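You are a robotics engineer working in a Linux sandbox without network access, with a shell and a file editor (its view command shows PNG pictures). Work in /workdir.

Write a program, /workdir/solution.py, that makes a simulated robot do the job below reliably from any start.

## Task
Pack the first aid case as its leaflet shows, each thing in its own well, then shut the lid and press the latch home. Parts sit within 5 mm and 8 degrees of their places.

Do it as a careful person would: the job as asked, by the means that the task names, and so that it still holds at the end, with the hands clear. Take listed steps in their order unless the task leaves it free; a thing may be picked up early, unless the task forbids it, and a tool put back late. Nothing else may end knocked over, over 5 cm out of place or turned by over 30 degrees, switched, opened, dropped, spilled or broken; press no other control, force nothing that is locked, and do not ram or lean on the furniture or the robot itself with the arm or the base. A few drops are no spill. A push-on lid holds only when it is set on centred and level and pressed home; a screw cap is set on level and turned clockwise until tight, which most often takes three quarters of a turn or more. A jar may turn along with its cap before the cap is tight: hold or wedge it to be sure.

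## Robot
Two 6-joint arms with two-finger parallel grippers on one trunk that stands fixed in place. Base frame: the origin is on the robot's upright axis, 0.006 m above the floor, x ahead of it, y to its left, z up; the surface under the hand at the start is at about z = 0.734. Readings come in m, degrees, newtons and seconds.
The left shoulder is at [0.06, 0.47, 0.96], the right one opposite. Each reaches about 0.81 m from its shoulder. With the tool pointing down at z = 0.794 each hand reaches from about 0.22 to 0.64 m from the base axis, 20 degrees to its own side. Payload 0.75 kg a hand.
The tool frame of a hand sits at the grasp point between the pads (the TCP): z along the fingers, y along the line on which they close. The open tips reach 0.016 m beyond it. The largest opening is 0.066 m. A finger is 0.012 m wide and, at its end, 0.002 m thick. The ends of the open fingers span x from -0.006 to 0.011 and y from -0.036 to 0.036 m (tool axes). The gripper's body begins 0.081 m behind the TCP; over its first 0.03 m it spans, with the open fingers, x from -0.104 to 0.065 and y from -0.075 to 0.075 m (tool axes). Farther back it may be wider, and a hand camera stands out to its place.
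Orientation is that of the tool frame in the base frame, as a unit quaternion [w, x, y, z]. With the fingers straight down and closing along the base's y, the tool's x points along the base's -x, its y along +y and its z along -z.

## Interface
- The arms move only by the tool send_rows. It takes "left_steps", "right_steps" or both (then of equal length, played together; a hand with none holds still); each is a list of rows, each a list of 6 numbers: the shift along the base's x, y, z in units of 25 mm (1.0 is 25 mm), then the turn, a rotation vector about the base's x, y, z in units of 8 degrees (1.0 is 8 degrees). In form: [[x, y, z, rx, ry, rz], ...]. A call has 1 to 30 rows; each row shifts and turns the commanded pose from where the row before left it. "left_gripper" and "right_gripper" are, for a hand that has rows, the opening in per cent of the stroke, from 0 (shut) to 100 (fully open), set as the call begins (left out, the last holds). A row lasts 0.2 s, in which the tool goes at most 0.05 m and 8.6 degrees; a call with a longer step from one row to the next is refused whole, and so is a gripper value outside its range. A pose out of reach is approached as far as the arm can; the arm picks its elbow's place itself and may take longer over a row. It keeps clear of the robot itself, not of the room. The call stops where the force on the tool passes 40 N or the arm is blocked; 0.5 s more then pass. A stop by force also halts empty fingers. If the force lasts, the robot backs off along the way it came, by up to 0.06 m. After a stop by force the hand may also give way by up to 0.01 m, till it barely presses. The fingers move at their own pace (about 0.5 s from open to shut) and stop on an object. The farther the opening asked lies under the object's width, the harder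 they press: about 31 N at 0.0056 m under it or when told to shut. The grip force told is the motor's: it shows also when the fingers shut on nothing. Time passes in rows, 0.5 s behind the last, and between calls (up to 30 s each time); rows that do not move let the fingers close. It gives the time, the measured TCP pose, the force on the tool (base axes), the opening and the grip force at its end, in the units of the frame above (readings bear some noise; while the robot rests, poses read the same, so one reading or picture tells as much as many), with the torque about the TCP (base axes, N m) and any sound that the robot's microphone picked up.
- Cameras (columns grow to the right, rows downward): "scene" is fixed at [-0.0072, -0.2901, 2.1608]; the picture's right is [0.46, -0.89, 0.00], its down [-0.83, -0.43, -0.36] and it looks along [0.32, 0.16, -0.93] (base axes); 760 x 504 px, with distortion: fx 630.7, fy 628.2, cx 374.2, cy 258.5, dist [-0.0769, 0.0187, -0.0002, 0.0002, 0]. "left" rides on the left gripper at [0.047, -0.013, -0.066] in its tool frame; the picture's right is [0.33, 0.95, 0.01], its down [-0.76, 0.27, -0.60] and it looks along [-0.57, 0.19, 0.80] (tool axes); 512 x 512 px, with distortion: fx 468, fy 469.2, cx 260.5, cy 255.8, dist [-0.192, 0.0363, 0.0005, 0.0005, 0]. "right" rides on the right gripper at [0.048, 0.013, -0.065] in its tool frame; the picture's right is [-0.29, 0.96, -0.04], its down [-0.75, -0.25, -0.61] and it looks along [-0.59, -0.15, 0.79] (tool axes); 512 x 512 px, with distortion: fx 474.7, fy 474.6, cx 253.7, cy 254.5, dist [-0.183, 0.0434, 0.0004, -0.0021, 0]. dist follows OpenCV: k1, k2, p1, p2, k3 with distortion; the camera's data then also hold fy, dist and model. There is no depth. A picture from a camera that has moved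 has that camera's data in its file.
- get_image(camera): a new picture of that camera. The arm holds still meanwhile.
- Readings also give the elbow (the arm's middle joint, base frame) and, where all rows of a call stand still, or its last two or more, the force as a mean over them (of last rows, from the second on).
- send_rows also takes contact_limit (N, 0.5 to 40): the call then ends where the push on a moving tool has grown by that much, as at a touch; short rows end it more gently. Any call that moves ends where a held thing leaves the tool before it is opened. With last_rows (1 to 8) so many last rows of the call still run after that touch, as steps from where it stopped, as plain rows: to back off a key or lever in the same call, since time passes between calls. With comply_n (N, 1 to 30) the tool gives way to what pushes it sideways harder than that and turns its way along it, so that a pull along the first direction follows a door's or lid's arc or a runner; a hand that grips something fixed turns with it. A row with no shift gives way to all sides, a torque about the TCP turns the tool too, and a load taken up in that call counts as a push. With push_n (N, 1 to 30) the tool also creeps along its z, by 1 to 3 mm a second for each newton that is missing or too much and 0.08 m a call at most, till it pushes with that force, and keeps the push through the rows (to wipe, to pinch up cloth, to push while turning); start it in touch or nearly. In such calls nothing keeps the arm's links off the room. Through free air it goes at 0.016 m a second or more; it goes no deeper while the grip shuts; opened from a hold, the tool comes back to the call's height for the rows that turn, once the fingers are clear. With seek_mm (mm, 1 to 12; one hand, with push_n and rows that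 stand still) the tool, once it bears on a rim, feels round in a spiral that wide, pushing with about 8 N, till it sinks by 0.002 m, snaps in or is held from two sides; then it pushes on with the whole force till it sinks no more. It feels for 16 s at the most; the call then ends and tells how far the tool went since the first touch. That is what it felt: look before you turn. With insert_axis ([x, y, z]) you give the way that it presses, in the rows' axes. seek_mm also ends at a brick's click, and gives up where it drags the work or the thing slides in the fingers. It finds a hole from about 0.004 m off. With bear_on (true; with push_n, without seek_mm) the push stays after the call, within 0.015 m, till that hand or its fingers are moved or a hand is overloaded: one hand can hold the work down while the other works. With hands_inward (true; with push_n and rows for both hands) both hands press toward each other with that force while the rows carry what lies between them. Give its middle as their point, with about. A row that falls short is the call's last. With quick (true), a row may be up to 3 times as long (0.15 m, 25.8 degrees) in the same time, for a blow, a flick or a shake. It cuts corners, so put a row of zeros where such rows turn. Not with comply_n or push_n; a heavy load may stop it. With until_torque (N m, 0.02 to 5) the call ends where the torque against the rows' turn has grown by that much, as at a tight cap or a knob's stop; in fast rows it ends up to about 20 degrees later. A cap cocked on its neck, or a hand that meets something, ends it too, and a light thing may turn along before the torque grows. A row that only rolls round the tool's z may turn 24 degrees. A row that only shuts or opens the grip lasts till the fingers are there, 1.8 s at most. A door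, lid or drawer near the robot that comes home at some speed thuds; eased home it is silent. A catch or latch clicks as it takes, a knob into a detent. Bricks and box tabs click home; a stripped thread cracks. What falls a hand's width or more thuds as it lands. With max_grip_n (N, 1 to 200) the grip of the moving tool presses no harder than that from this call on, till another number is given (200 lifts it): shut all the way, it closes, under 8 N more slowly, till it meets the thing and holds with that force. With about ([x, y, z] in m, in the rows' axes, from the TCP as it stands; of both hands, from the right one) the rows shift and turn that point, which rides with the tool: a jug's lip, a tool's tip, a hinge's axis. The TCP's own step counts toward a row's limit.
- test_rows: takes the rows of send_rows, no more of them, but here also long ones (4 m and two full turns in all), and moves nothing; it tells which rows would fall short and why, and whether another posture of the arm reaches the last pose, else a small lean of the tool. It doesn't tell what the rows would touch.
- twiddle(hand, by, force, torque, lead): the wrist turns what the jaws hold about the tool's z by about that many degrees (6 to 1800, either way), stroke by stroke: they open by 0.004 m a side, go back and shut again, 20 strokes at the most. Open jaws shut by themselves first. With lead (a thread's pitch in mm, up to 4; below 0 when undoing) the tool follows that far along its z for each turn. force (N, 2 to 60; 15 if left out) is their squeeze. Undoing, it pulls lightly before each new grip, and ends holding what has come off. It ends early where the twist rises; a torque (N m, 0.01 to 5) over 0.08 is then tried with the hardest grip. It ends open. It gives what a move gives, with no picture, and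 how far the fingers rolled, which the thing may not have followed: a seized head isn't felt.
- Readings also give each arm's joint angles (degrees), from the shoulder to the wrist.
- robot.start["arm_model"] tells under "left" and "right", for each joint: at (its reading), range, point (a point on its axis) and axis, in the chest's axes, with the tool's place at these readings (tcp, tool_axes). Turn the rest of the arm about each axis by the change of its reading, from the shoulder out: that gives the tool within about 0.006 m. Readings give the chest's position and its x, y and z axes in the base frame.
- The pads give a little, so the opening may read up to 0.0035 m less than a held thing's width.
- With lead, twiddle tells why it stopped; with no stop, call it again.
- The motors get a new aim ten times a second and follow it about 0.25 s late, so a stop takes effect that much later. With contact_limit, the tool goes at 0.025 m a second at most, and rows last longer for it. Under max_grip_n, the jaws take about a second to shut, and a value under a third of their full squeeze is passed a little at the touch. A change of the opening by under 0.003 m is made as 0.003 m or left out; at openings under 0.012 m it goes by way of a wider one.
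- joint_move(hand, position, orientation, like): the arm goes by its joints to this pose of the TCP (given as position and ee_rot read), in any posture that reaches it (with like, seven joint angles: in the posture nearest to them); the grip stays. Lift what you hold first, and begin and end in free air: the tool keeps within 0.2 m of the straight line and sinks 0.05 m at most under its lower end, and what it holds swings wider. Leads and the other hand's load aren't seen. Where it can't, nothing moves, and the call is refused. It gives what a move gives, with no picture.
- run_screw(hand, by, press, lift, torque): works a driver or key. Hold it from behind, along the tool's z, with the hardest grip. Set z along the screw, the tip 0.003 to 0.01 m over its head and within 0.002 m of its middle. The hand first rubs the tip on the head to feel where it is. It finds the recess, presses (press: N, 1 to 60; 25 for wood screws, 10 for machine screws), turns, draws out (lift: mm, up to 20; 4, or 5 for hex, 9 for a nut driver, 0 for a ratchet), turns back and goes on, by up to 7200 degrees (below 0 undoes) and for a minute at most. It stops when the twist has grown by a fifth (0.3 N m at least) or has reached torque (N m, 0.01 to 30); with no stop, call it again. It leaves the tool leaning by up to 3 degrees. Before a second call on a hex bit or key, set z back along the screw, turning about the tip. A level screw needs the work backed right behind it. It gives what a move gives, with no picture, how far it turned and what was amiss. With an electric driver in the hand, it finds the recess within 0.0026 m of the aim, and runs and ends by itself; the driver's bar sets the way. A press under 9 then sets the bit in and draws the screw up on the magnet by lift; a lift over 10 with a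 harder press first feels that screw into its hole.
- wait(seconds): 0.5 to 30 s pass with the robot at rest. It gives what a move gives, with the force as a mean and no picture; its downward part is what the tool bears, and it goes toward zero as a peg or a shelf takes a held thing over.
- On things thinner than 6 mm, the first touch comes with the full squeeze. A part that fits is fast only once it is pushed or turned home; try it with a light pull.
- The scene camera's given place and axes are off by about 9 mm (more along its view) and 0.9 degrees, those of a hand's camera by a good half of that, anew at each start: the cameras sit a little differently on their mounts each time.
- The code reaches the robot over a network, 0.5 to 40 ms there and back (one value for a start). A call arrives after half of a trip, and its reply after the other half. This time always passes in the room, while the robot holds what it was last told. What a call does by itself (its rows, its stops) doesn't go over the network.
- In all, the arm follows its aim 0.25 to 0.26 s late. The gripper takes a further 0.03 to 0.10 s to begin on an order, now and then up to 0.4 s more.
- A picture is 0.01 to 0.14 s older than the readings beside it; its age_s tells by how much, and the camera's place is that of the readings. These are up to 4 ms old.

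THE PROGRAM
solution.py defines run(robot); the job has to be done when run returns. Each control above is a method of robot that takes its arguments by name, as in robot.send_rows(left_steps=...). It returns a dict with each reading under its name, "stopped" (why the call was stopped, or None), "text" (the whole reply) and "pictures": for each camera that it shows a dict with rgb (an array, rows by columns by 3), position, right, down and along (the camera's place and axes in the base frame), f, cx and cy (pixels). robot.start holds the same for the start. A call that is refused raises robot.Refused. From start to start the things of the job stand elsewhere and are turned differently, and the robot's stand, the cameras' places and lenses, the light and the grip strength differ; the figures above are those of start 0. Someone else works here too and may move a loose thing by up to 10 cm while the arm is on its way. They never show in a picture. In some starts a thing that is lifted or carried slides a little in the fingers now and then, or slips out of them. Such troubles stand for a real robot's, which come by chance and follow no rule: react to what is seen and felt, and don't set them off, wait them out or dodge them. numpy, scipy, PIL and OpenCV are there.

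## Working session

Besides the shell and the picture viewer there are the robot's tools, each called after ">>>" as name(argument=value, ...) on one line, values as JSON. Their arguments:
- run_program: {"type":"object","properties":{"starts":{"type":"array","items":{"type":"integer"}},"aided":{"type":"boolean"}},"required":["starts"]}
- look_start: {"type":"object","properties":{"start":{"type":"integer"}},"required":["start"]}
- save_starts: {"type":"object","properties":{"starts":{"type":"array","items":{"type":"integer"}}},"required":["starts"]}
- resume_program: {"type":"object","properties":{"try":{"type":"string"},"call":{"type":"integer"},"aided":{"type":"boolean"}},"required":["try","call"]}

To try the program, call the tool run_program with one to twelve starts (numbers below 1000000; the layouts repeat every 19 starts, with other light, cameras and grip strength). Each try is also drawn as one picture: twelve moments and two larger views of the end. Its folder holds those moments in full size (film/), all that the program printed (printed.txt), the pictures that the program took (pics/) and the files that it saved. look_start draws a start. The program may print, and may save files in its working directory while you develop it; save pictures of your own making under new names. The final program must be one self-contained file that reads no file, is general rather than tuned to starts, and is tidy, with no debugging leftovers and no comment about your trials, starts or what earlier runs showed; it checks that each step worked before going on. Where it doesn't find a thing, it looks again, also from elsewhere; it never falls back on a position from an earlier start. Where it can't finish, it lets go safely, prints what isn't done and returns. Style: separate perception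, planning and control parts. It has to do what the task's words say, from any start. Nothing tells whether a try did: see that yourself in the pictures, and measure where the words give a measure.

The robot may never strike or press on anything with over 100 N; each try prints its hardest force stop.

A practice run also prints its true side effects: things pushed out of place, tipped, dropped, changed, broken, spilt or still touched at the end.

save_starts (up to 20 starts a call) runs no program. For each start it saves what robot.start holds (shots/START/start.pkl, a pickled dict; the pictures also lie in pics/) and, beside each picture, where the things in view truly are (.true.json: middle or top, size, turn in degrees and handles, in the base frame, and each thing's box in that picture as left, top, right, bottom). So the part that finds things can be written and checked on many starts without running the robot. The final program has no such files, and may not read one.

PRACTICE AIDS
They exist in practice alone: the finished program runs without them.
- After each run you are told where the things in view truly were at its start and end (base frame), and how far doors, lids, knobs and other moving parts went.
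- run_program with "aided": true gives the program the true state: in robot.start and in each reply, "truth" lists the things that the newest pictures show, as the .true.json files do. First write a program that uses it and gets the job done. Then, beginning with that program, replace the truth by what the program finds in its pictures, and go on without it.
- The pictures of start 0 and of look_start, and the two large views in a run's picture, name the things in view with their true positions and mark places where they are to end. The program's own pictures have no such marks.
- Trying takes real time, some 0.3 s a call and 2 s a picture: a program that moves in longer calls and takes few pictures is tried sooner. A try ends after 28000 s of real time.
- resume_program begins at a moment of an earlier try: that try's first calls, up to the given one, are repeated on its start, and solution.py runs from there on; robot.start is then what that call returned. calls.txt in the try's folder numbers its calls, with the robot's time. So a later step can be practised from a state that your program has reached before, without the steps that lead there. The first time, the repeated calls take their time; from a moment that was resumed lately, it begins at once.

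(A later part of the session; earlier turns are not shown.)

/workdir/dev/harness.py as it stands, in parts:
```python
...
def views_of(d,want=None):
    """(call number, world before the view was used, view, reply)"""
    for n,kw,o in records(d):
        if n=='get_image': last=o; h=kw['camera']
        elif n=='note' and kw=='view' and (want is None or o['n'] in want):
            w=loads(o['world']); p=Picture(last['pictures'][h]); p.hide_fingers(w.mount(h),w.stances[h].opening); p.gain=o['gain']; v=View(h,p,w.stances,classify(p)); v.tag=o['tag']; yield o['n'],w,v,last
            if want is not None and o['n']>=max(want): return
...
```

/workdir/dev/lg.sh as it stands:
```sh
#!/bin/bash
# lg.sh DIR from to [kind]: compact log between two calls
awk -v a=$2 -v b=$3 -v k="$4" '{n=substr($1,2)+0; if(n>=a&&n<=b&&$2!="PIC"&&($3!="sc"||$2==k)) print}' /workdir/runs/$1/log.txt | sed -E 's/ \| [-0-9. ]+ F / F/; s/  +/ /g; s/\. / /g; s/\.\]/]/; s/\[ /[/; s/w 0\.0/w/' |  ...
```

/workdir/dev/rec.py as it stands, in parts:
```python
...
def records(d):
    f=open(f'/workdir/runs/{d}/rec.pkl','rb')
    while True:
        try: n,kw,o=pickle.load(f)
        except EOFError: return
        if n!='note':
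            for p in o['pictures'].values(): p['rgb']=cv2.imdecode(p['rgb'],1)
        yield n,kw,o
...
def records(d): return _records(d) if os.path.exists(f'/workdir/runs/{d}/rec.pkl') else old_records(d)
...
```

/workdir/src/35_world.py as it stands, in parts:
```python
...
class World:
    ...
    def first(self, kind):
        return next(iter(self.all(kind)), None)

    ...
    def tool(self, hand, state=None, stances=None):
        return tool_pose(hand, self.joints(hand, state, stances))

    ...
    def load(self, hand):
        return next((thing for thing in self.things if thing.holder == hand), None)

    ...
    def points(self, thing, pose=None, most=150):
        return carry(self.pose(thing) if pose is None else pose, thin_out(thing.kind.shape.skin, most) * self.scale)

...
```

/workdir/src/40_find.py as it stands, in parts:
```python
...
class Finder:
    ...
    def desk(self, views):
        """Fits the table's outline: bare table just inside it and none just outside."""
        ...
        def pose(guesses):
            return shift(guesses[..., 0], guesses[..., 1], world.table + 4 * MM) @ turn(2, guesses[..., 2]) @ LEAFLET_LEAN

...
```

```bash
cd /workdir && cat dev/lib.py dev/harness.py && dev/lg.sh 065_start5700 590 625 tray | cut -c1-200 | head -70
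```

```text
import sys,os,pickle,time,json,glob,functools
os.environ['OMP_NUM_THREADS']=os.environ['OPENBLAS_NUM_THREADS']='1'
for _f in sorted(glob.glob('/workdir/src/*.py')): exec(compile(open(_f).read(),_f,'exec'))
np.set_printoptions(suppress=True,linewidth=200,precision=3)
SC=[1.0339,1.0125,0.9924,0.969,0.973,0.9887,0.9441,0.9869,0.939,0.9576,1.0191,0.9761,0.9829,0.9842,0.9451,0.9663,0.9483,0.971,0.9623]
exec(open('/workdir/dev/data.py').read())
exec(open('/workdir/dev/rec.py').read())
exec(compile(open('/workdir/dev/harness.py').read(),'harness','exec'))
import io,traceback
from collections import Counter
class Pk(pickle.Pickler):
    def persistent_id(s,o):
        if isinstance(o,Kind): return ('k',o.name)
        if isinstance(o,Seat): return ('s',SEATS.index(o))
        if isinstance(o,type) and globals().get(o.__name__) is o: return ('c',o.__name__)
        if isinstance(o,Recorder): return ('r',0)
        if isinstance(o,type) and o.__name__=='Refused': return ('c','Setback')
class Up(pickle.Unpickler):
    def persistent_load(s,p): return {'k':{**KINDS,'latch':LATCH},'s':SEATS,'c':globals(),'r':[getattr(s,'robot',None)]}[p[0]][p[1]]
def dumps(o): f=io.BytesIO(); Pk(f).dump(o); return f.getvalue()
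def loads(b,robot=None): u=Up(io.BytesIO(b)); u.robot=robot; return u.load()
def snap(w):
    L=w.lenses; w.lenses=None; b=dumps(w); w.lenses=L; return b
class G: flags=[]; moves=999; log=None; r=None; job=None; pic=0
def log(*a):
    if G.log: print(f'[{G.r.n}]',*a,file=G.log,flush=True)
def mm(v): return ' '.join(f'{x*1e3:.1f}' for x in v)
def dg(v): return ' '.join(f'{x/DEG:.1f}' for x in v)
def st6(T): s=to_step(T); return f'({mm(s[:3])} | {dg(s[3:])})'
def short(k): return {'small':k.name[6:10],'first':'case','lift ':'tray','plast':'reel','red b':'pot'}.get(k.name[:5],k.name[:5].strip())
def hook(cls,name):
    def deco(f):
        old=getattr(cls,name); setattr(cls,name,lambda s,*a,**k:f(old,s,*a,**k))
    return deco
def install():
    @hook(Eyes,'take')
    def _(old,s,hand):
        v=old(s,hand); G.r.note('view',dict(n=G.r.n,world=snap(s.world),gain=v.picture.gain.copy(),tag=sys._getframe(2).f_code.co_name)); log('PIC',hand[0],*[f.name for f in traceback.extract_stack()[:-2] if ('70_' in f.filename or '80_' in f.filename) and f.name!='look_at'][-2:]); return v
    @hook(Eyes,'examine')
    def _(old,s,v,t,*a):
        m=old(s,v,t,*a)
        if m and sys._getframe(2).f_code.co_name not in('_try','suppose','mark') and sys._getframe(3).f_code.co_name!='suppose' and (t.holder or t.kind is CASE or m.score<.3 or m.surprise>4 or t is getattr(G,'thing',0)): log(f'   {short(t.kind)} sc {m.score:.2f} col {m.colour:.2f} sh {m.share:.2f} n {m.count} sur {m.surprise:.1f}')
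        return m
    @hook(Eyes,'suppose')
    def _(old,s,V,t,p,sp):
        r=old(s,V,t,p,sp); sys._getframe(2).f_code.co_name=='best_fit' or log(f'   suppose {len(V)} {r[0]:.2f}',mm((r[1]-p)[:3,3]),dg([twist(t.kind,r[1],p)])); return r
    @hook(Eyes,'best_fit')
    def _(old,s,V,t,p,sp):
        r=old(s,V,t,p,sp); log(f'   best_fit {len(V)} {r[0]:.2f}',mm((r[1]-p)[:3,3]),dg([twist(t.kind,r[1],p)])); return r
    @hook(Arm,'follow')
    def _(old,s,legs,*a,**k):
        q0=s.world.stances[s.hand].q; T0=s.world.tool(s.hand)
        try: old(s,legs,*a,**k)
        finally:
            T=tool_pose(s.hand,legs[-1][-1]); W=s.world.tool(s.hand); who=sys._getframe(3).f_code.co_name
            if sys._getframe(2).f_code.co_name=='bear': who='bear'+'CLICK'*s.heard('click')
            if who not in('look_at','park'): log(' move',s.hand[0],who,'by',mm(T[:3,3]-T0[:3,3]),'miss',mm(W[:3,3]-T[:3,3]),'|',dg(to_step(W@inverse(T))[3:]),'F',np.round(s.reply[s.hand+'_force']),'w',s.reply[s.hand+'_width'],s.reply['stopped'] or '',s.reply.get('sound') or '')
            G.r.note('follow',dict(h=s.hand,who=who,q0=q0,goal=legs[-1][-1],got=s.world.joints(s.hand),lead=s.lead))
    @hook(Arm,'grip')
    def _(old,s,o,*a,**k):
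        r=old(s,o,*a,**k); log(f' grip {s.hand[0]} {o*1e3:.1f} -> {r*1e3:.1f}',s.reply[s.hand+'_gripper_force'],s.reply.get('sound') or ''); return r
    @hook(Packer,'inspect_load')
    def _(old,s,h,*a):
        t=s.world.load(h); b=s.world.in_hand(t); r=old(s,h,*a); log(' load shift',st6(shift(*-PAD)@s.world.in_hand(t)@inverse(b)@shift(*PAD))); return r
    @hook(Packer,'witness')
    def _(old,s,h,seat,*a):
        w=s.world; t=w.load(h); f=lambda:inverse(w.holder_pose(seat))@w.pose(t); b=f(); r=old(s,h,seat,*a); log(' witness shift',mm(f()[:3,3]-b[:3,3]),'|',dg(to_step(f()@inverse(b))[3:])); return r
    @hook(Packer,'let_go')
    def _(old,s,m,seat):
        w=s.world
        if seat: H=inverse(w.holder_pose(seat)); log(' release at',mm((H@w.pose(m.thing)-H@w.seat_pose(seat))[:3,3]),dg([twist(m.thing.kind,w.pose(m.thing),w.seat_pose(seat))]),'tilt',dg([np.arccos(-w.tool(m.hand)[2,2])]))
        return old(s,m,seat)
    def carry(old,s,m0,*a):
        import copy; m=copy.copy(m0); m.thing=a[0] if a else m.thing
        G.moves-=1
        if G.moves<0: raise StopIteration
        w=s.world; checkpoint(); G.thing=m.thing; txt=f'{short(m.thing.kind)} {m.hand[0]} {"seat" if isinstance(m.goal,Seat) else "spot"} c{m.cost:.0f}'; log('MOVE',txt,'grip',st6(m.grip),'cpu',round(time.process_time())); n=G.r.n
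        try: old(s,m0,*a)
        finally:
            if isinstance(m.goal,Seat) and m.thing in w.things: H=inverse(w.holder_pose(m.goal)); txt+=' ['+mm((H@w.pose(m.thing)-H@w.seat_pose(m.goal))[:3,3])+' / '+dg([twist(m.thing.kind,w.pose(m.thing),w.seat_pose(m.goal))])+']'
            if isinstance(m.goal,Seat) and G.r.truth: t=true_offsets(G.r.truth,[m.goal],start_no())[0]; txt+=' TRUE '+t; G.flags+=[t]*('!' in t)
            log('DONE',txt,repr(sys.exc_info()[1] or ''))
    hook(Packer,'carry_out')(carry); hook(Packer,'centre')(carry)
def checkpoint():
    os.makedirs('ck',exist_ok=True); import zlib; open(f'ck/{G.r.n}.pkl','wb').write(zlib.compress(dumps(G.job),1))
def load_job(d,n,robot=None):
    import zlib; return loads(zlib.decompress(open(f'/workdir/runs/{d}/ck/{n}.pkl','rb').read()),robot)
def begin(robot,resume=None):
    G.r=Recorder(robot); G.log=open('log.txt','w'); install()
    if resume: G.job=load_job(*resume,G.r); G.r.n=resume[1]; refresh(G.job)
    else: G.job=Job(G.r)
    return G.job
Eyes.random=np.random.default_rng(0); World.ghosts=[]; World.squeezed=set()
def views_of(d,want=None):
    """(call number, world before the view was used, view, reply)"""
    for n,kw,o in records(d):
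        if n=='get_image': last=o; h=kw['camera']
        elif n=='note' and kw=='view' and (want is None or o['n'] in want):
            w=loads(o['world']); p=Picture(last['pictures'][h]); p.hide_fingers(w.mount(h),w.stances[h].opening); p.gain=o['gain']; v=View(h,p,w.stances,classify(p)); v.tag=o['tag']; yield o['n'],w,v,last
            if want is not None and o['n']>=max(want): return
def survey_report(w,s):
    """errors of found things against the truth, after removing the best rigid plane motion"""
    T=[(KINDS[t['name']],item_pose(t,s)) for t in truths(s) if t['name'] in KINDS]; P=[]
    for t in w.things:
        c=[p for k,p in T if k is t.kind]
        if c: P.append((t,w.pose(t),min(c,key=lambda p:np.linalg.norm((p-w.pose(t))[:2,3]))))
    if not P: return 'nothing'
    d=np.array([(a-b)[:3,3] for t,a,b in P]); m=np.median(d,0)
    out=f'n {len(w.things)} scale {w.scale-SC[s%19]:+.3f} med {mm(m)} '
    for (t,a,b),e in zip(P,d-m):
        if np.linalg.norm(e)>.005 or twist(t.kind,a,b)>3*DEG: out+=f'{short(t.kind)} {np.linalg.norm(e)*1e3:.0f}/{twist(t.kind,a,b)/DEG:.0f} '
    return out+' missing '+','.join(short(k) for k in w.missing())
def start_no(): return int(os.getcwd().split('start')[-1])
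def refresh(job):
    """give an old checkpoint the parts that the code has gained since"""
    w=job.world; w.ghosts=getattr(w,'ghosts',[])
    if not hasattr(job,'closer'):
        C=ClosingPlanner(w,job.hands.motion); job.survey.finder=Finder(w,job.survey.eyes); job.case_planner=CasePlanner(w,job.planner,C)
        job.closer=Closer(w,job.hands,job.survey.eyes,job.survey.finder,C); job.arranged=any(t.seat for t in w.things); job.closed=False
    if not hasattr(job.packer,'widths'):
        job.packer.widths=dict.fromkeys(HANDS,.03)
        for h,a in job.hands.arms.items():
            q=job.world.stances[h].q; old=tool_pose(h,q-np.array([0,.18,.04,.6,.3,0])*DEG*weight_torques(h,q)+np.array([.16,1.08,.3,.14,.18,.17])*DEG*a.lead); new=a._command(q,a.lead); a.command=a.command@inverse(old)@new; a.learning=1.
    job.arrangements=getattr(job,'arrangements',2*(not getattr(job,'arranged',0)))
    for a in job.hands.arms.values(): a.gripped=getattr(a,'gripped',None); a.arms=job.hands.arms
    job.moves_made=getattr(job,'moves_made',0); job.centred=getattr(job,'centred',False)
def cached_case_moves(job,key):
    f=f'/workdir/tmp/casemoves_{key}.pkl'; w=job.world
    if not os.path.exists(f): ms=job.case_planner.moves(); open(f,'wb').write(dumps([(w.things.index(m.thing),m) for m in ms]))
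    ms=loads(open(f,'rb').read())
    for i,m in ms: m.thing=w.things[i]
    return [m for i,m in ms]

def dev_run(robot,resume=None,patience=8,moves=999):
    if isinstance(resume,list): resume=[r for r in resume if r[0].endswith('start%d'%start_no())][0]
    job=begin(robot,resume); out=[]; G.moves=moves
    try:
        while patience>0:
            try: job.work(); out.append('DONE'); break
            except Setback as e:
                patience-=e.gravity; where=[f.name for f in traceback.extract_tb(e.__traceback__) if 'src' in f.filename][2:]
                log('SETBACK',e,where); checkpoint(); out.append(f'{G.r.n}:{str(e)[:50]}@{where[-2:]}')
    except Exception as e: out.append(repr(e)[:100]); log(traceback.format_exc())
    checkpoint(); log('END'); print(' | '.join(out+G.flags),G.r.n,round(time.process_time()))

def true_offsets(truth,seats,s):
    """true offset of the things from their seats, in the holder's axes"""
    out=[]; sc=SC[s%19]
    for seat in seats:
        hs=[t for t in truth if t['name']==seat.holder.name]; ts=[t for t in truth if t['name']==seat.kind.name]
        if not hs or not ts: out.append(short(seat.kind)+'?'); continue
        h=hs[0]; H=shift(h['centre'][0],h['centre'][1],h['foot_top_z'][0])@turn(2,h['yaw']*DEG)
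        if seat.holder is CASE: H=H@shift(0,-3*MM*sc,2.5*MM*sc)
        mid=(scaled(seat.pose,sc)@np.r_[seat.kind.shape.middle*sc,1])[:3]
        t=min(ts,key=lambda t:np.linalg.norm(carry(inverse(H),np.array([t['centre']]))[0]-mid)); e=carry(inverse(H),np.array([t['centre']]))[0]-mid
        if 'corners' in t:
            c=np.array(t['corners']); a=unit(max([c[1]-c[0]+c[2]-c[3],c[2]-c[1]+c[3]-c[0]],key=np.linalg.norm)); ang=np.arccos(min(1,abs(a@(H@seat.pose)[:3,2])))/DEG*(seat.kind is SHORT_BANDAGE)
        else:
            ang=t.get('tilt',0); ang=min(ang,180-ang)
            if not seat.kind.round: ang=np.hypot(ang,(t['yaw']-h['yaw']+90)%180-90)
        out.append(f'{short(seat.kind)} {e[0]*1e3:.1f},{e[1]*1e3:.1f},{e[2]*1e3:.1f}/{ang:.1f}'+'!'*bool(np.linalg.norm(e)>4.5*MM or ang>6.5))
    return out
[590] move r let_go by 0.1 0.0 25.0 miss -2.5 -1.0 -4.0 F[0 -0 -8] w182 
[591] move r withdraw by -4.4 -4.4 29.3 miss -0.8 -0.2 -3.1 F[6 11 -6] w182 
[592] grip r 66.0 -> 66.0 0.1 
[594] tray sc 0.69 col 0.99 sh 0.98 n 600 sur 1.9
[594] DONE tray r spot c13 ''
[594] MOVE tray l seat c7 grip (-26.1 0.0 26.0 | -179.3 0.0 15.7) cpu 602
[598] tray sc 0.70 col 0.98 sh 1.00 n 600 sur 1.7
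[599] grip l 26.5 -> 26.9 0.0 
[601] move l straddle by -38.4 -31.1 -153.5 miss 0.9 0.0 0.1 F[-8 26 1] w269 
[602] move l straddle by 3.3 -0.0 -19.7 miss -1.0 0.1 1.7 F[1 -6 4] w269 
[603] tray sc 0.53 col 0.94 sh 0.37 n 203 sur 3.3
[604] move l settle by 4.3 -0.2 -27.0 miss 0.4 -2.1 0.8 F[-4 11 4] w269 
[605] move l settle by -0.4 2.1 -0.8 miss -0.2 1.4 -5.7 F[-5 12 2] w269 
[606] move l settle by 0.2 -1.4 5.7 miss 1.2 -3.7 8.8 F[0 -3 -6] w269 
[607] move l settle by -1.2 3.7 0.0 miss 0.6 -1.5 2.8 F[10 -28 -5] w269 
[608] move l settle by -0.6 1.5 -11.6 miss 0.4 1.2 0.2 F[-1 2 4] w269 
[609] grip l -63.5 -> 2.2 24.8 
[610] move l withdraw by 0.0 75.0 129.9 miss -1.9 -45.5 -94.8 F[-5 12 -2] w048 stopped in row 21 (left hand): the force on the too
[610] DONE tray l seat c7 [275.9 58.8 -30.6 / 170.8] TRUE tray 286.7,86.5,-66.5/10.0! Setback('stopped in row 21 (left hand): the 
[610] SETBACK stopped in row 21 (left hand): the force on the tool passed its limit at 40 N (the readings are from after the stop)
[611] tray sc 0.25 col 0.93 sh 0.24 n 124 sur 2.9
[611] tray sc 0.34 col 0.91 sh 0.26 n 123 sur 3.5
[611] tray sc 0.34 col 0.91 sh 0.26 n 123 sur 3.5
[611] load shift (0.5 -1.1 2.9 | -2.8 13.0 6.8)
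[612] move l withdraw by 0.5 -0.8 60.0 miss 2.8 -2.8 1.1 F[-2 4 -8] w022 
[613] tray sc 0.06 col 0.94 sh 0.32 n 151 sur 1.2
[613] tray sc 0.11 col 0.96 sh 0.33 n 163 sur 2.9
[613] tray sc 0.06 col 0.94 sh 0.32 n 151 sur 1.2
[613] tray sc 0.12 col 0.97 sh 0.35 n 170 sur 3.7
[613] load shift (0.0 -0.0 0.0 | 0.0 0.0 0.0)
[615] move l place by 250.7 406.0 -60.3 miss -1.4 -0.8 -0.4 F[3 -2 4] w022 
[616] tray sc 0.10 col 0.96 sh 0.27 n 150 sur 2.3
[616] tray sc 0.14 col 0.96 sh 0.26 n 145 sur 2.6
[616] tray sc 0.10 col 0.96 sh 0.27 n 150 sur 2.3
[616] tray sc 0.14 col 0.96 sh 0.27 n 150 sur 3.1
[616] load shift (0.0 -0.0 0.0 | 0.0 0.0 0.0)
[617] move l place by 1.3 0.8 -13.7 miss -0.4 0.1 1.6 F[3 -2 7] w026 
[618] move l place by 0.5 0.0 -7.5 miss 1.7 -0.6 1.9 F[-11 5 7] w029 
[619] move l lower by -1.7 0.6 -13.9 miss -0.2 0.4 2.5 F[3 -3 8] w029 
[620] tray sc 0.55 col 0.93 sh 0.29 n 135 sur 3.0
[620] tray sc 0.56 col 0.93 sh 0.29 n 130 sur 2.0
[620] tray sc 0.55 col 0.93 sh 0.29 n 135 sur 3.0
[620] load shift (0.7 1.0 1.6 | -3.1 -0.9 -7.1)
[621] grip l 18.5 -> 18.7 0.1 
[622] move l let_go by -1.5 -3.7 24.7 miss -1.7 0.6 -1.6 F[-2 2 -7] w187 
[623] move l withdraw by 0.0 0.0 20.0 miss 0.6 -0.4 -0.6 F[6 -4 -6] w187 
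[624] grip l 66.0 -> 66.0 0.0 
```

```bash
cd /workdir && python3 dev/show.py -s400 065_start5700 594:tray 598:tray 603:tray 611:tray 613:tray 616:tray 620:tray 2>&1 | tail -3; sed -n 60,243p src/50_plan.py
```

```text
class Obstacles:
    """The blocks of shapes, each given with its pose and scale."""

    def __init__(self, placed):
        self.to_local = np.concatenate([inverse(pose @ shift(*shape.blocks[:, :3].T * scale))
                                        for shape, pose, scale in placed]).astype(np.float32)
        self.sizes = np.vstack([shape.blocks[:, 3:] * scale for shape, _, scale in placed]).astype(np.float32)

    @classmethod
    def around(cls, world, without=(), arm=None, rises=(0.0,), extra=()):
        """The room and the things in it; also an arm, as it stands and as it may rise or sink."""
        placed = [(thing.kind.shape, world.pose(thing)) for thing in world.things
                  if thing not in without and (thing.holder not in HANDS or thing.holder == arm)]
        if world.first(CASE) not in without:
            placed += [cover for cover in world.covers() + world.ghosts if cover[0] not in without]
        placed = [(ROOM, shift(z=world.table) @ world.desk, 1), (STAND, np.eye(4), 1), *extra,
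                  *((shape, pose, world.scale) for shape, pose in placed)]
        if world.leaflet:
            placed.append((*world.leaflet, 1))
        if world.unknown:
            placed.append((Shape().block((230, 950), (-900, 650), (0, world.unknown / MM)), shift(z=world.table), 1))
        if arm:
            frames = link_frames(arm, world.joints(arm))
            placed += [(shape, shift(z=rise) @ frames[link], 1) for link, shape in {**LIMBS, 5: HAND}.items() for rise in rises]
        return cls(placed)

    def distances(self, points):
        """From each point to each block."""
        local = points.astype(np.float32) @ self.to_local[:, :3, :3].reshape(-1, 3).T
        return block_distance(local.reshape(points.shape[:-1] + (-1, 3)) + self.to_local[:, :3, 3], self.sizes)

    def room(self, points):
        """From each point to the nearest obstacle other than the table, which comes first."""
        return self.distances(points)[..., 1:].min(-1)

    def clearance(self, body, postures):
        """The body's least distance from the obstacles, for rows of joint angles or of link frames."""
        result = np.full(len(postures), FAR)
        for first in range(0, len(postures), 100):
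            part = postures[first:first + 100]
            frames = link_frames(body.hand, part) if part.ndim == 2 else np.broadcast_to(part, (len(part), 6, 4, 4))
            frames = frames.astype(np.float32)[:, body.links]
            rough = self.distances(carry(frames, body.middles[:, None])[:, :, 0]) - body.reaches[:, None]
            row, cluster, block = np.nonzero(rough < FAR)
            spheres = body.spheres[cluster]
            local = carry(self.to_local[block] @ frames[row, cluster], spheres[..., :3])
            gaps = block_distance(local, self.sizes[block, None]) - spheres[..., 3]
            np.minimum.at(result, first + row, gaps.min(1, initial=FAR))
        return result


class MotionPlanner:
    """Postures and ways for one arm at a time."""

    def __init__(self, world):
        self.world = world
        self.random = np.random.default_rng(0)

    def strain(self, hand, q):
        """How close joint angles come to the ends of their ranges; infinite if the arm can't take them."""
        read = q - self.world.zero(hand)
        slack = np.minimum(read - LOWEST, HIGHEST - read) / (np.array([3, 3, 9, 3, 6, 3]) * DEG)
        return np.where((slack.min(-1) > 0) & (shoulder_gap(q) > 0.2), 2 * np.exp(-np.maximum(slack, 0)).sum(-1), np.inf)

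    def reaches(self, hand, tools):
        return np.isfinite(self.strain(hand, solve_joints(hand, tools))).all()

    def line(self, hand, start, end):
        """Joint angles along a straight way of the tool."""
        step = to_step(inverse(start) @ end)
        count = 2 + int(max(np.linalg.norm(step[:3]) / 0.012, np.linalg.norm(step[3:]) / (5 * DEG)))
        return solve_joints(hand, start @ to_pose(np.linspace(0, 1, count)[1:, None] * step))

    def _probe(self, body, obstacles, tool, ways, lengths):
        """Poses, joint angles, clearances and summed-up costs along straight ways from a tool pose."""
        poses = shift(*np.moveaxis(ways[:, None] * lengths[:, None], -1, 0)) @ tool
        q = solve_joints(body.hand, poses)
        gap = obstacles.clearance(body, q.reshape(-1, 6)).reshape(q.shape[:2])
        strain = np.minimum(self.strain(body.hand, q), np.where(lengths < 0.015, 3, np.inf))
        cost = np.cumsum(np.exp(-np.maximum(gap, -6 * MM) / 0.003), 1) + 0.1 * np.maximum.accumulate(strain, 1)
        return poses, q, gap, cost + 0.3 * (1 - ways[:, 2:])

    def back_off(self, body, obstacles, tool):
        """The best short shift out of a grip; if it can, it keeps the thing midway between the jaws."""
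        pitch, sideways = np.mgrid[-75:76:15, -24:25:12].reshape(2, -1) * DEG
        ways = -(tool @ turn(1, pitch) @ turn(0, sideways))[:, :3, 2]
        cost = self._probe(body, obstacles, tool, ways, np.arange(5, 26, 5) * MM)[3][:, -1]
        return 25 * MM * ways[np.argmin(cost + 20 * np.abs(sideways) + 20 * np.maximum(0.4 - ways[:, 2], 0))]

    def way_out(self, body, obstacles, tool, least=0.03, graze=MM):
        """A tool pose in open space with a clear straight way to this one, or None."""
        ways = [carry(turn(2, a * DEG) @ turn(1, b * DEG), Z[None])[0] for b in (12, 30, 55) for a in range(0, 360, 45)]
        ways = np.array([Z, -tool[:3, 2], unit(Z - tool[:3, 2]), unit(Z - tool[2, 1] * tool[:3, 1])] + ways)
        lengths = np.r_[0:20:4, 20:151:10] * MM
        poses, q, gap, cost = self._probe(body, obstacles, tool, ways, lengths)
        barred = (np.abs(q - q[0, 0]).max(-1) > 70 * DEG) | (gap < min(gap[0, 0], 0) - graze)
        cost += lengths + 100 * np.maximum(0.019 - gap, 0)
        cost[np.logical_or.accumulate(barred, 1) | (lengths < least) | (gap < 0.007)] = np.inf
        return poses[np.unravel_index(cost.argmin(), cost.shape)] if np.isfinite(cost.min()) else None

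    def opening(self, hand, obstacles, tool, openings):
        """The first of the openings that leaves the fingers room, or else the last one."""
        q, openings = solve_joints(hand, tool)[None], np.minimum(openings, STROKE)
        gaps = [obstacles.clearance(Body(self.world, hand, opening), q)[0] for opening in openings]
        return next(opening for opening, gap in zip(openings, gaps)
                    if gap >= min(gaps[-1], 1.5 * MM + (opening - openings[-1]) / 3))

    def route(self, hand, end):
        """Postures to go through to another one, straight in joint space; None if there is no way."""
        return next(filter(None, (self._route(hand, end, margin * MM) for margin in (21, 15, 10, 7))), None)

    def _route(self, hand, end, margin):
        body, start = Body.now(self.world, hand), self.world.joints(hand)
        obstacles = Obstacles.around(self.world, arm=other_hand(hand))
        at_ends = obstacles.clearance(body, np.array([start, end]))

        def clear(a, b):
            way = np.linspace(a, b, 3 + int(travel(a, b) / 0.015))
            needed = [gap - 2 * MM + 0.1 * travel(way, q) for gap, q in zip(at_ends, (start, end))]
            return (shoulder_gap(way).min() > min(0.17, shoulder_gap(start) - 0.01)
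                    and np.all(obstacles.clearance(body, way) >= np.minimum(np.minimum(*needed), margin)))

        if clear(start, end):
            return [end]
        part = self.random.choice([0, 0, 0.25, 0.5, 0.75, 1, 1], (400, 1))
        lift, fold = self.random.uniform(0, 1, (2, 400, 1)) ** 1.5
        change = lift * [0, -55, 0, 0, 35, 0] + fold * [0, -35, 55, 0, -15, 0]
        vias = start + part * (end - start) + (change + (lift + fold) * self.random.normal(0, 10, (400, 6))) * DEG
        nearby = shift(*self.random.normal(0.05 * Z, 0.07, (100, 3)).T)[:, None] @ tool_pose(hand, np.array([start, end]))
        vias = self.random.permutation(np.vstack([vias, *solve_joints(hand, nearby)]))
        vias = vias[np.isfinite(self.strain(hand, vias))]
        nodes = np.vstack([start, end, vias[obstacles.clearance(body, vias) > margin][:180]])
        lengths, passed = travel(nodes[:, None], nodes) + 0.12, set()
        for _ in range(500):
            after = dijkstra(lengths, indices=1, return_predecessors=True)[1]
            if after[0] < 0:
                break
            path = [0]
            while path[-1] != 1:
                path.append(after[path[-1]])
            for a, b in zip(path, path[1:]):
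                if (a, b) not in passed and not clear(nodes[a], nodes[b]):
                    lengths[a, b] = lengths[b, a] = np.inf
                    lengths[[k for k in (a, b) if k > 1]] += 0.03
                    break
                passed.add((a, b))
            else:
                return list(nodes[path[1:]])
        return None

    def viewpoints(self, hand, points, distance, near=None, effort=0.25, slant=(0, 50), rises=(0.0,), unlike=()):
        """Postures from which the hand's camera sees much of the points, with that share, best first."""
        world, count = self.world, 4000
        lens, points = world.lenses[hand], thin_out(points, 80)
        aims = points[self.random.choice(len(points), (count, 3))].mean(1)
        angles = self.random.uniform([-180, slant[0], -180], [180, slant[1], 180], (count, 3)).T * DEG
        cameras = (shift(*aims.T) @ turn(2, angles[0]) @ turn(1, angles[1]) @ turn(2, angles[2])
                   @ shift(z=distance * self.random.uniform(0.85, 1.6, count)) @ DOWN @ turn(0, -7 * DEG))
        q = solve_joints(hand, cameras @ inverse(world.mount(hand)))
        keep = self.strain(hand, q) < 1.5
        q, cameras = q[keep], cameras[keep]
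        local = carry(inverse(cameras), points)
        sharpness = np.minimum(distance / np.linalg.norm(local, axis=-1), 1)
        seen = sharpness * lens.shows(lens.project(local)) * (local[..., 2] > 0.08) / len(points)
        loss = effort * travel(q, world.joints(hand) if near is None else near) + 0.3 * (1 + cameras[:, 2, 2])
        for place in unlike:
            parallax = np.linalg.norm(unit(cameras[:, :3, 3] - points.mean(0)) - unit(place - points.mean(0)), axis=1)
            loss += np.exp(-(parallax / 0.45) ** 2)
        order = np.argsort(loss - seen.sum(1))[:500]
        obstacles = Obstacles.around(world, arm=other_hand(hand), rises=rises)
        order = order[obstacles.clearance(Body.now(world, hand), q[order]) >= FAR][:60]
        solids = world.solids(np.eye(4))
        del solids[len(world.things) + HANDS.index(hand)]
        veils = [(shape, scaled(pose, 1 / world.scale)) for shape, pose in world.covers()]
        for k in order:
            to_camera = scaled(inverse(cameras[k]), 1 / world.scale)
            for group, through in ((solids, 0.0), (veils, 0.4)):
                depth = trace([(shape, to_camera @ pose) for shape, pose in group], local[k] / local[k, :, 2:], Z)[0]
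                seen[k] *= np.where(depth * world.scale > local[k, :, 2] - 3 * MM, 1, through)
        order = order[np.argsort(loss[order] - seen[order].sum(1) / seen[order].sum(1).max(initial=0.2))]
        return [(q[k], seen[k].sum()) for k in order]
```

View /workdir/tmp/show.png

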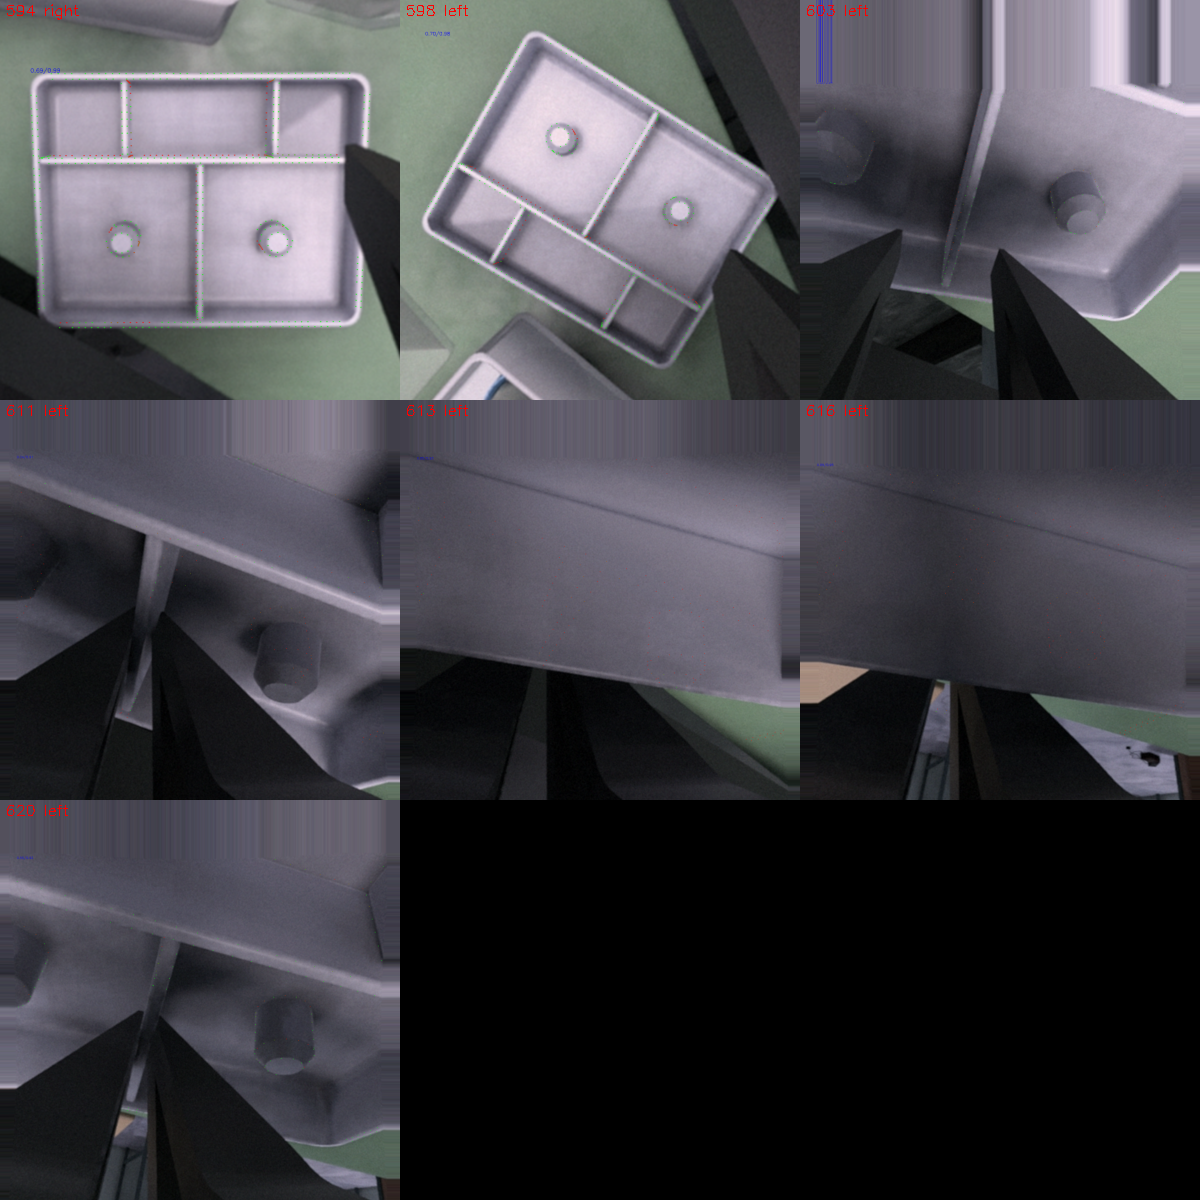

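```bash
cd /workdir && sed -n 1,59p src/50_plan.py && cat > tmp/t1.py <<'E'
exec(open('/workdir/dev/lib.py').read())
d='065_start5700'
k=0
for n,kw,o in records(d):
    if n in('send_rows','get_image'):
        k+=1
        if 604<=k<=612: print(k,n,o['left_position'],o['left_joint angles'],o['left_force'],o['left_elbow'],o['right_position'],(o['text'][:300] if o['stopped'] else ''))
    if k>612: break
for n,w,v,r in views_of(d,[603,611]):
    print(n,w.tool('left')[:3,3],w.pose(w.first(TRAY))[:3,3],w.pose(w.first(CASE))[:3,3],w.desk[:2,3],w.table)
E
python3 tmp/t1.py
```

```text
# ==================================================================================================
# Planning
# ==================================================================================================

FAR = 0.022  # clearances beyond this count as all the same
BIG = 3000
ROOM = (Shape().block((-BIG, BIG), (-BIG, BIG), (-BIG, 0)).block((345, BIG), (-BIG, BIG), (-BIG, BIG))
        .block((-BIG, BIG), (-BIG, -595), (-BIG, BIG)).block((-120, 350), (610, BIG), (0, 25))
        .block((130, 350), (610, BIG), (0, 220)))  # the table, its two walls, the next bench with its gear
STAND = Shape().block((-400, 185), (-600, 600), (0, 835)).block((-60, 60), (-60, 60), (0, 2200))
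HAND = Shape().block((-106, 75), (-76, 76), (-215, -60)).block((-30, 33), (-62, 62), (-60, 16))
PALM_SPHERES = spheres_in(PALM, 11 * MM) + [0, 0, 0, 2 * MM]
LIMB_SPHERES = {link: spheres_in(shape, 40 * MM) for link, shape in LIMBS.items()}


def other_hand(hand):
    return HANDS[hand == "left"]


def travel(a, b):
    """Roughly how far the farthest-moving part of an arm goes between two postures."""
    return np.linalg.norm((a - b) * [0.6, 0.6, 0.42, 0.2, 0.22, 0.11], axis=-1)


def tightness(gap):
    return np.where(gap > 0, 8 * np.exp(-np.abs(gap) / 0.003), np.inf)


class Body:
    """An arm, with what it holds, as small clusters of spheres on its links."""

    SIZE = 24

    def __init__(self, world, hand, opening, load=None, limbs=True):
        fingers = [finger_points(side, opening, np.arange(16, -73, -4.4)) for side in (-1, 1)]
        lens = np.r_[world.mount(hand)[:3, 3] + [3 * MM, 0, -13 * MM], 21 * MM]
        groups = [(5, np.pad(np.reshape(fingers, (-1, 3)), ((0, 0), (0, 1)))), (5, np.vstack([PALM_SPHERES, lens]))]
        if limbs:
            groups += LIMB_SPHERES.items()
        if load is not None:
            groups.append((5, np.pad(load, ((0, 0), (0, 1)))))
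        clusters = [(link, cluster) for link, spheres in groups for cluster in self._split(spheres)]
        self.hand, self.links = hand, np.array([link for link, _ in clusters])
        self.spheres = np.array([cluster for _, cluster in clusters], np.float32)
        centres = self.spheres[..., :3]
        self.middles = (centres.max(1) + centres.min(1)) / 2
        self.reaches = (np.linalg.norm(centres - self.middles[:, None], axis=-1) + self.spheres[..., 3]).max(1)

    @classmethod
    def now(cls, world, hand):
        thing = world.load(hand)
        return cls(world, hand, world.stances[hand].opening, thing and world.points(thing, world.in_hand(thing)))

    def _split(self, spheres):
        if len(spheres) <= self.SIZE:
            return [np.resize(spheres, (self.SIZE, 4))]
        order = np.argsort(spheres[:, np.ptp(spheres[:, :3], axis=0).argmax()])
        return [cluster for half in np.array_split(spheres[order], 2) for cluster in self._split(half)]

604 send_rows [0.2413, -0.1059, 0.7578] [70.1, 70.2, 0.0, 29.3, 7.5, 79.2, -83.3] [-4.4, 10.8, 3.8] [0.1629, 0.186, 1.0051] [0.3024, -0.4173, 1.1877] 
605 send_rows [0.2407, -0.1022, 0.7513] [70.1, 70.6, 0.0, 29.9, 7.3, 79.2, -82.9] [-5.0, 12.4, 1.9] [0.1631, 0.185, 1.0041] [0.3024, -0.4173, 1.1877] 
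606 send_rows [0.2421, -0.1074, 0.7658] [70.1, 70.8, 0.0, 26.6, 7.4, 81.3, -82.9] [0.2, -3.0, -5.5] [0.1629, 0.1851, 1.0031] [0.3024, -0.4173, 1.1877] 
607 send_rows [0.2414, -0.1051, 0.7682] [70.0, 69.6, 0.0, 28.6, 7.5, 80.9, -83.0] [9.7, -28.2, -5.0] [0.163, 0.1861, 1.0091] [0.3024, -0.4173, 1.1877] 
608 send_rows [0.2412, -0.1024, 0.7573] [70.0, 70.4, 0.0, 29.0, 7.4, 80.3, -83.0] [-0.6, 2.3, 3.9] [0.1632, 0.1859, 1.0049] [0.3024, -0.4173, 1.1878] 
609 send_rows [0.2414, -0.1029, 0.7572] [70.0, 70.4, 0.0, 29.0, 7.4, 80.1, -83.2] [1.1, -1.6, 2.6] [0.1632, 0.1859, 1.0049] [0.3024, -0.4173, 1.1878] 
610 send_rows [0.2395, -0.0736, 0.7923] [69.2, 57.4, 0.0, 48.3, 7.4, 74.9, -85.5] [-5.0, 11.5, -2.5] [0.1609, 0.2039, 1.0719] [0.3026, -0.418, 1.1877] clock: 1598.2
left_position: [0.2395, -0.0736, 0.7923]
left_ee_rot: [0.004, 0.97, 0.235, -0.063]
left_force: [-5.0, 11.5, -2.5]
left_ft_torque: [0.15, -0.21, -0.08]
left_width: 0.0048
left_gripper_force: 25.0
left_joint angles: [69.2, 57.4, 0.0, 48.3, 7.4, 74.9, -85.5]
left_elbow: [0.1609, 0.2039, 1Traceback (most recent call last):
  File "/workdir/tmp/t1.py", line 7, in <module>
    if 604<=k<=612: print(k,n,o['left_position'],o['left_joint angles'],o['left_force'],o['left_elbow'],o['right_position'],(o['text'][:300] if o['stopped'] else ''))
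                              ~^^^^^^^^^^^^^^^^^
KeyError: 'left_position'
```

```bash
cd /workdir && cat > tmp/t1.py <<'E'
exec(open('/workdir/dev/lib.py').read())
d='065_start5700'
for n,w,v,r in views_of(d,[598,603,611]):
    t=w.first(TRAY); P=w.points(t)
    print(n,w.tool('left')[:3,3],w.pose(t)[:3,3],P[P[:,0].argmin()],w.pose(w.first(CASE))[:3,3],w.desk[:2,3],w.table)
    for x in r.get('truth',[]):
        if x['name'] in('lift out tray','first aid case'): print({k:x[k] for k in x if k in('name','centre','yaw','size','corners')})
E
python3 tmp/t1.py; python3 - <<'E'
import cv2,numpy as np,glob
fs=sorted(glob.glob('/workdir/runs/065_start5700/film/*'))
print(fs[:20])
a=cv2.imread('/workdir/runs/065_start5700/pics/000_scene.png')
ims=[cv2.imread(f) for f in glob.glob('/workdir/runs/065_start5700/pics/59[59]*.png')]
cv2.imwrite('/workdir/tmp/show.png',np.hstack([cv2.resize(a,(772,512))]+ims))
E
```

```text
598 [ 0.271 -0.075  0.961] [ 0.262 -0.093  0.738] [ 0.177 -0.05   0.766] [0.432 0.063 0.74 ] [ 0.527 -0.139] 0.7380887500860892
{'name': 'first aid case', 'centre': [0.433, 0.061, 0.784], 'size': [0.275, 0.182, 0.099], 'yaw': -159.0}
{'name': 'lift out tray', 'centre': [0.262, -0.094, 0.748], 'size': [0.123, 0.159, 0.029], 'yaw': 31.0}
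603 [ 0.236 -0.107  0.79 ] [ 0.262 -0.093  0.737] [ 0.177 -0.05   0.766] [0.432 0.063 0.74 ] [ 0.527 -0.139] 0.738164154162169
{'name': 'first aid case', 'centre': [0.433, 0.061, 0.784], 'size': [0.275, 0.182, 0.099], 'yaw': -159.0}
{'name': 'lift out tray', 'centre': [0.262, -0.094, 0.748], 'size': [0.123, 0.159, 0.029], 'yaw': 31.0}
611 [ 0.238 -0.077  0.799] [ 0.26  -0.064  0.773] [ 0.177 -0.021  0.802] [0.432 0.063 0.74 ] [ 0.527 -0.139] 0.7381708722615803
{'name': 'first aid case', 'centre': [0.433, 0.061, 0.784], 'size': [0.275, 0.182, 0.099], 'yaw': -159.0}
{'name': 'lift out tray', 'centre': [0.259, -0.063, 0.787], 'size': [0.123, 0.159, 0.029], 'yaw': 33.0}
['/workdir/runs/065_start5700/film/00_0s.png', '/workdir/runs/065_start5700/film/01_53s.png', '/workdir/runs/065_start5700/film/02_94s.png', '/workdir/runs/065_start5700/film/03_194s.png', '/workdir/runs/065_start5700/film/04_279s.png', '/workdir/runs/065_start5700/film/05_463s.png', '/workdir/runs/065_start5700/film/06_667s.png', '/workdir/runs/065_start5700/film/07_1026s.png', '/workdir/runs/065_start5700/film/08_1214s.png', '/workdir/runs/065_start5700/film/09_1496s.png', '/workdir/runs/065_start5700/film/10_1756s.png', '/workdir/runs/065_start5700/film/11_2126s.png']
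```

View /workdir/tmp/show.png

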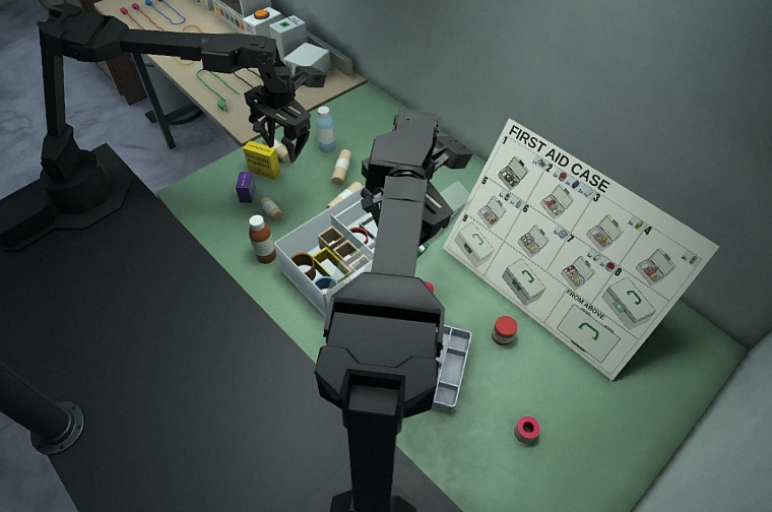

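```bash
cd /workdir && for f in 153 156 160; do python3 -c "
import json;d=json.load(open('runs/064_start5718/pics/${f}_left.json'));print({k:d[k] for k in d if k in('position','along')})"; done; for d in runs/061* runs/065*; do echo $d; awk '/MOVE (purpl|white|pot|yello) . seat/{p=1;print substr($0,1,30)} p&&/(lower by|release at|witness shift|DONE)/{print substr($0,1,110)} /DONE/{p=0}' $d/log.txt | grep -v "witness shift 0.0 0.0 0.0" | grep -A6 "MOVE purpl" | grep -v "^--" | sed -e '/MOVE \(pot\|yello\|white\)/,$d' ; done
```

```text
{'position': [0.4524, 0.0316, 0.9174], 'along': [-0.331, -0.3722, -0.8671]}
{'position': [0.4596, 0.0252, 0.8753], 'along': [-0.3591, -0.3678, -0.8578]}
{'position': [0.4595, 0.0227, 0.8731], 'along': [-0.3503, -0.3683, -0.8612]}
runs/061_start3804
[254] MOVE purpl r seat c6 gri
[272]  move r lower by 0.1 0.3 -10.8 miss -0.9 -1.5 0.6 | -0.1 0.1 0.1 F [-2. -2.  4.] w 0.0281  
[273]  release at -4.4 -1.3 10.0 7.9 tilt 16.3
[281] DONE purpl r seat c6 [1.0 -1.1 -1.7 / 1.3] TRUE purpl 1.2,-0.7,-1.3/1.0 ''
runs/061_start3805
[179] MOVE purpl r seat c5 gri
[199]  move r lower by 0.4 0.9 -13.9 miss 1.9 0.4 5.0 | 0.2 -0.5 0.0 F [-1. -2.  6.] w 0.0285  
[200]  release at -1.9 2.5 14.5 8.4 tilt 16.9
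[206] DONE purpl r seat c5 [-0.1 -0.3 -2.0 / 1.5] TRUE purpl 0.2,-0.6,-0.8/1.0 ''
runs/061_start3808
[157] MOVE purpl r seat c5 gri
[176]  move r lower by -0.4 0.1 -4.8 miss -0.5 0.2 2.2 | 0.1 -0.1 -0.1 F [4. 4. 3.] w 0.027  
[177]  release at -4.0 0.3 20.0 7.9 tilt 12.7
[183] DONE purpl r seat c5 [1.2 0.1 -2.1 / 2.3] TRUE purpl 0.6,-0.3,-1.2/0.0 ''
runs/061_start3809
[161] MOVE purpl l seat c6 gri
[179]  move l lower by 0.2 0.6 0.0 miss -0.3 -0.6 -0.1 | -0.2 -0.1 -0.1 F [-7.  7. -0.] w 0.0275  
[180]  release at -0.9 -0.1 25.8 4.0 tilt 15.4
[186] DONE purpl l seat c6 [-1.3 -0.7 -1.9 / 1.1] TRUE purpl -0.8,-1.2,-1.8/0.0 ''
runs/061_start3812
[309] MOVE purpl r seat c5 gri
[327]  move r lower by 0.2 -0.3 -12.3 miss -0.2 -0.1 -0.1 | 0.2 -0.1 0.1 F [-6. -7.  2.] w 0.0282  
[328]  release at -3.2 -0.5 9.6 8.1 tilt 12.5
[334] DONE purpl r seat c5 [-0.7 -0.8 -2.2 / 1.0] TRUE purpl -1.5,-0.4,-1.6/0.0 ''
runs/061_start3815
[205] MOVE purpl r seat c5 gri
[225]  move r lower by 0.5 0.3 0.1 miss -0.0 0.4 -0.6 | -0.0 0.1 -0.0 F [-12. -18.   1.] w 0.0278  
[226]  release at -2.2 -0.3 25.5 3.7 tilt 19.9
[232] DONE purpl r seat c5 [-1.0 0.8 -1.1 / 1.4] TRUE purpl -1.2,0.9,-1.1/0.0 ''
runs/061_start3816
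[195] MOVE purpl r seat c6 gri
[202] DONE purpl r seat c6 [-23.3 -576.4 -6.4 / 8.8] TRUE purpl -14.1,-576.5,-6.5/9.0! Setback('the purple loz
[218] MOVE purpl r seat c5 gri
[239]  move r lower by -0.7 -0.2 -3.2 miss -0.1 -0.2 0.6 | 0.1 -0.0 -0.1 F [ -6. -12.   3.] w 0.0274  
[240]  release at -3.3 -0.3 18.5 8.0 tilt 16.6
[248] DONE purpl r seat c5 [0.8 -0.4 -1.4 / 0.9] TRUE purpl -0.1,-0.2,-1.5/0.0 ''
runs/065_start5700
[261] MOVE purpl l seat c5 gri
[267] DONE purpl l seat c5 [13.9 -278.7 -7.7 / 65.1] TRUE purpl -5.9,-300.9,-6.2/63.0! Setback('the purple loz
[293] MOVE purpl l seat c5 gri
[311]  move l lower by -0.1 0.8 -13.2 miss -1.3 1.0 -0.4 | 0.4 0.3 0.1 F [-4.  4.  4.] w 0.0298  
[312]  release at -2.6 -1.6 9.7 8.0 tilt 16.0
[318] DONE purpl l seat c5 [-0.7 -1.1 -1.8 / 1.2] TRUE purpl -0.1,-1.0,-1.2/0.0 ''
runs/065_start5701
[130] MOVE purpl l seat c5 gri
[151]  move l lower by 0.1 0.3 -12.4 miss -0.2 -0.1 -0.8 | -0.1 0.3 0.0 F [ 2. -3.  4.] w 0.0292  
[152]  release at -3.3 -0.3 9.3 8.3 tilt 18.7
[158] DONE purpl l seat c5 [-0.3 1.1 -2.1 / 0.8] TRUE purpl -0.9,0.8,-1.5/0.0 ''
runs/065_start5702
[303] MOVE purpl r seat c5 gri
[323]  move r lower by 0.1 -0.5 -2.5 miss 0.2 -1.2 -0.1 | -0.2 -0.1 0.2 F [1. 2. 2.] w 0.0288  
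[324]  release at -1.6 1.0 19.4 10.0 tilt 11.3
[330] DONE purpl r seat c5 [-0.1 0.3 -1.0 / 3.5] TRUE purpl 0.1,-0.0,-0.9/2.0 ''
runs/065_start5703
[125] MOVE purpl r seat c6 gri
[145]  move r lower by 0.4 -0.4 0.9 miss -0.0 -0.2 -1.8 | -0.2 0.2 0.1 F [ 5.  4. -5.] w 0.0278  
[146]  release at 0.1 -1.4 24.8 4.1 tilt 5.9
[152] DONE purpl r seat c6 [0.8 0.8 -1.9 / 1.8] TRUE purpl 0.8,0.8,-1.2/1.0 ''
runs/065_start5706
[214] MOVE purpl r seat c5 gri
[217] DONE purpl r seat c5 [592.0 40.2 -6.2 / 20.7] TRUE purpl 566.3,-3.2,-6.4/21.0! Setback('the purple lozen
[233] MOVE purpl r seat c5 gri
[250]  move r lower by -0.1 0.2 -5.1 miss 0.9 1.3 0.6 | 0.4 -0.0 0.1 F [-6. -7.  4.] w 0.0272  
[251]  release at -4.7 0.7 18.2 7.8 tilt 16.7
[257] DONE purpl r seat c5 [0.5 1.0 -1.2 / 0.7] TRUE purpl 1.1,0.7,-1.4/1.0 ''
runs/065_start5707
[122] MOVE purpl l seat c6 gri
[140]  move l lower by -0.6 0.0 0.1 miss 0.8 -0.6 0.1 | 0.0 -0.3 0.0 F [-15.  18.   0.] w 0.0283  
[141]  release at -2.3 0.7 26.5 4.0 tilt 31.7
[147] DONE purpl l seat c6 [-0.6 0.6 -2.1 / 0.7] TRUE purpl -0.3,0.6,-0.7/0.0 ''
runs/065_start5718
[135] MOVE purpl l seat c5 gri
[154]  move l lower by -0.5 0.1 -12.5 miss -0.9 -0.2 -0.6 | -0.0 0.3 -0.1 F [ 4. -6.  4.] w 0.0278  
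[155]  release at -3.7 -0.7 8.7 7.7 tilt 9.8
[161] DONE purpl l seat c5 [0.2 1.2 -0.9 / 0.7] TRUE purpl -0.7,1.1,-1.0/0.0 ''
```

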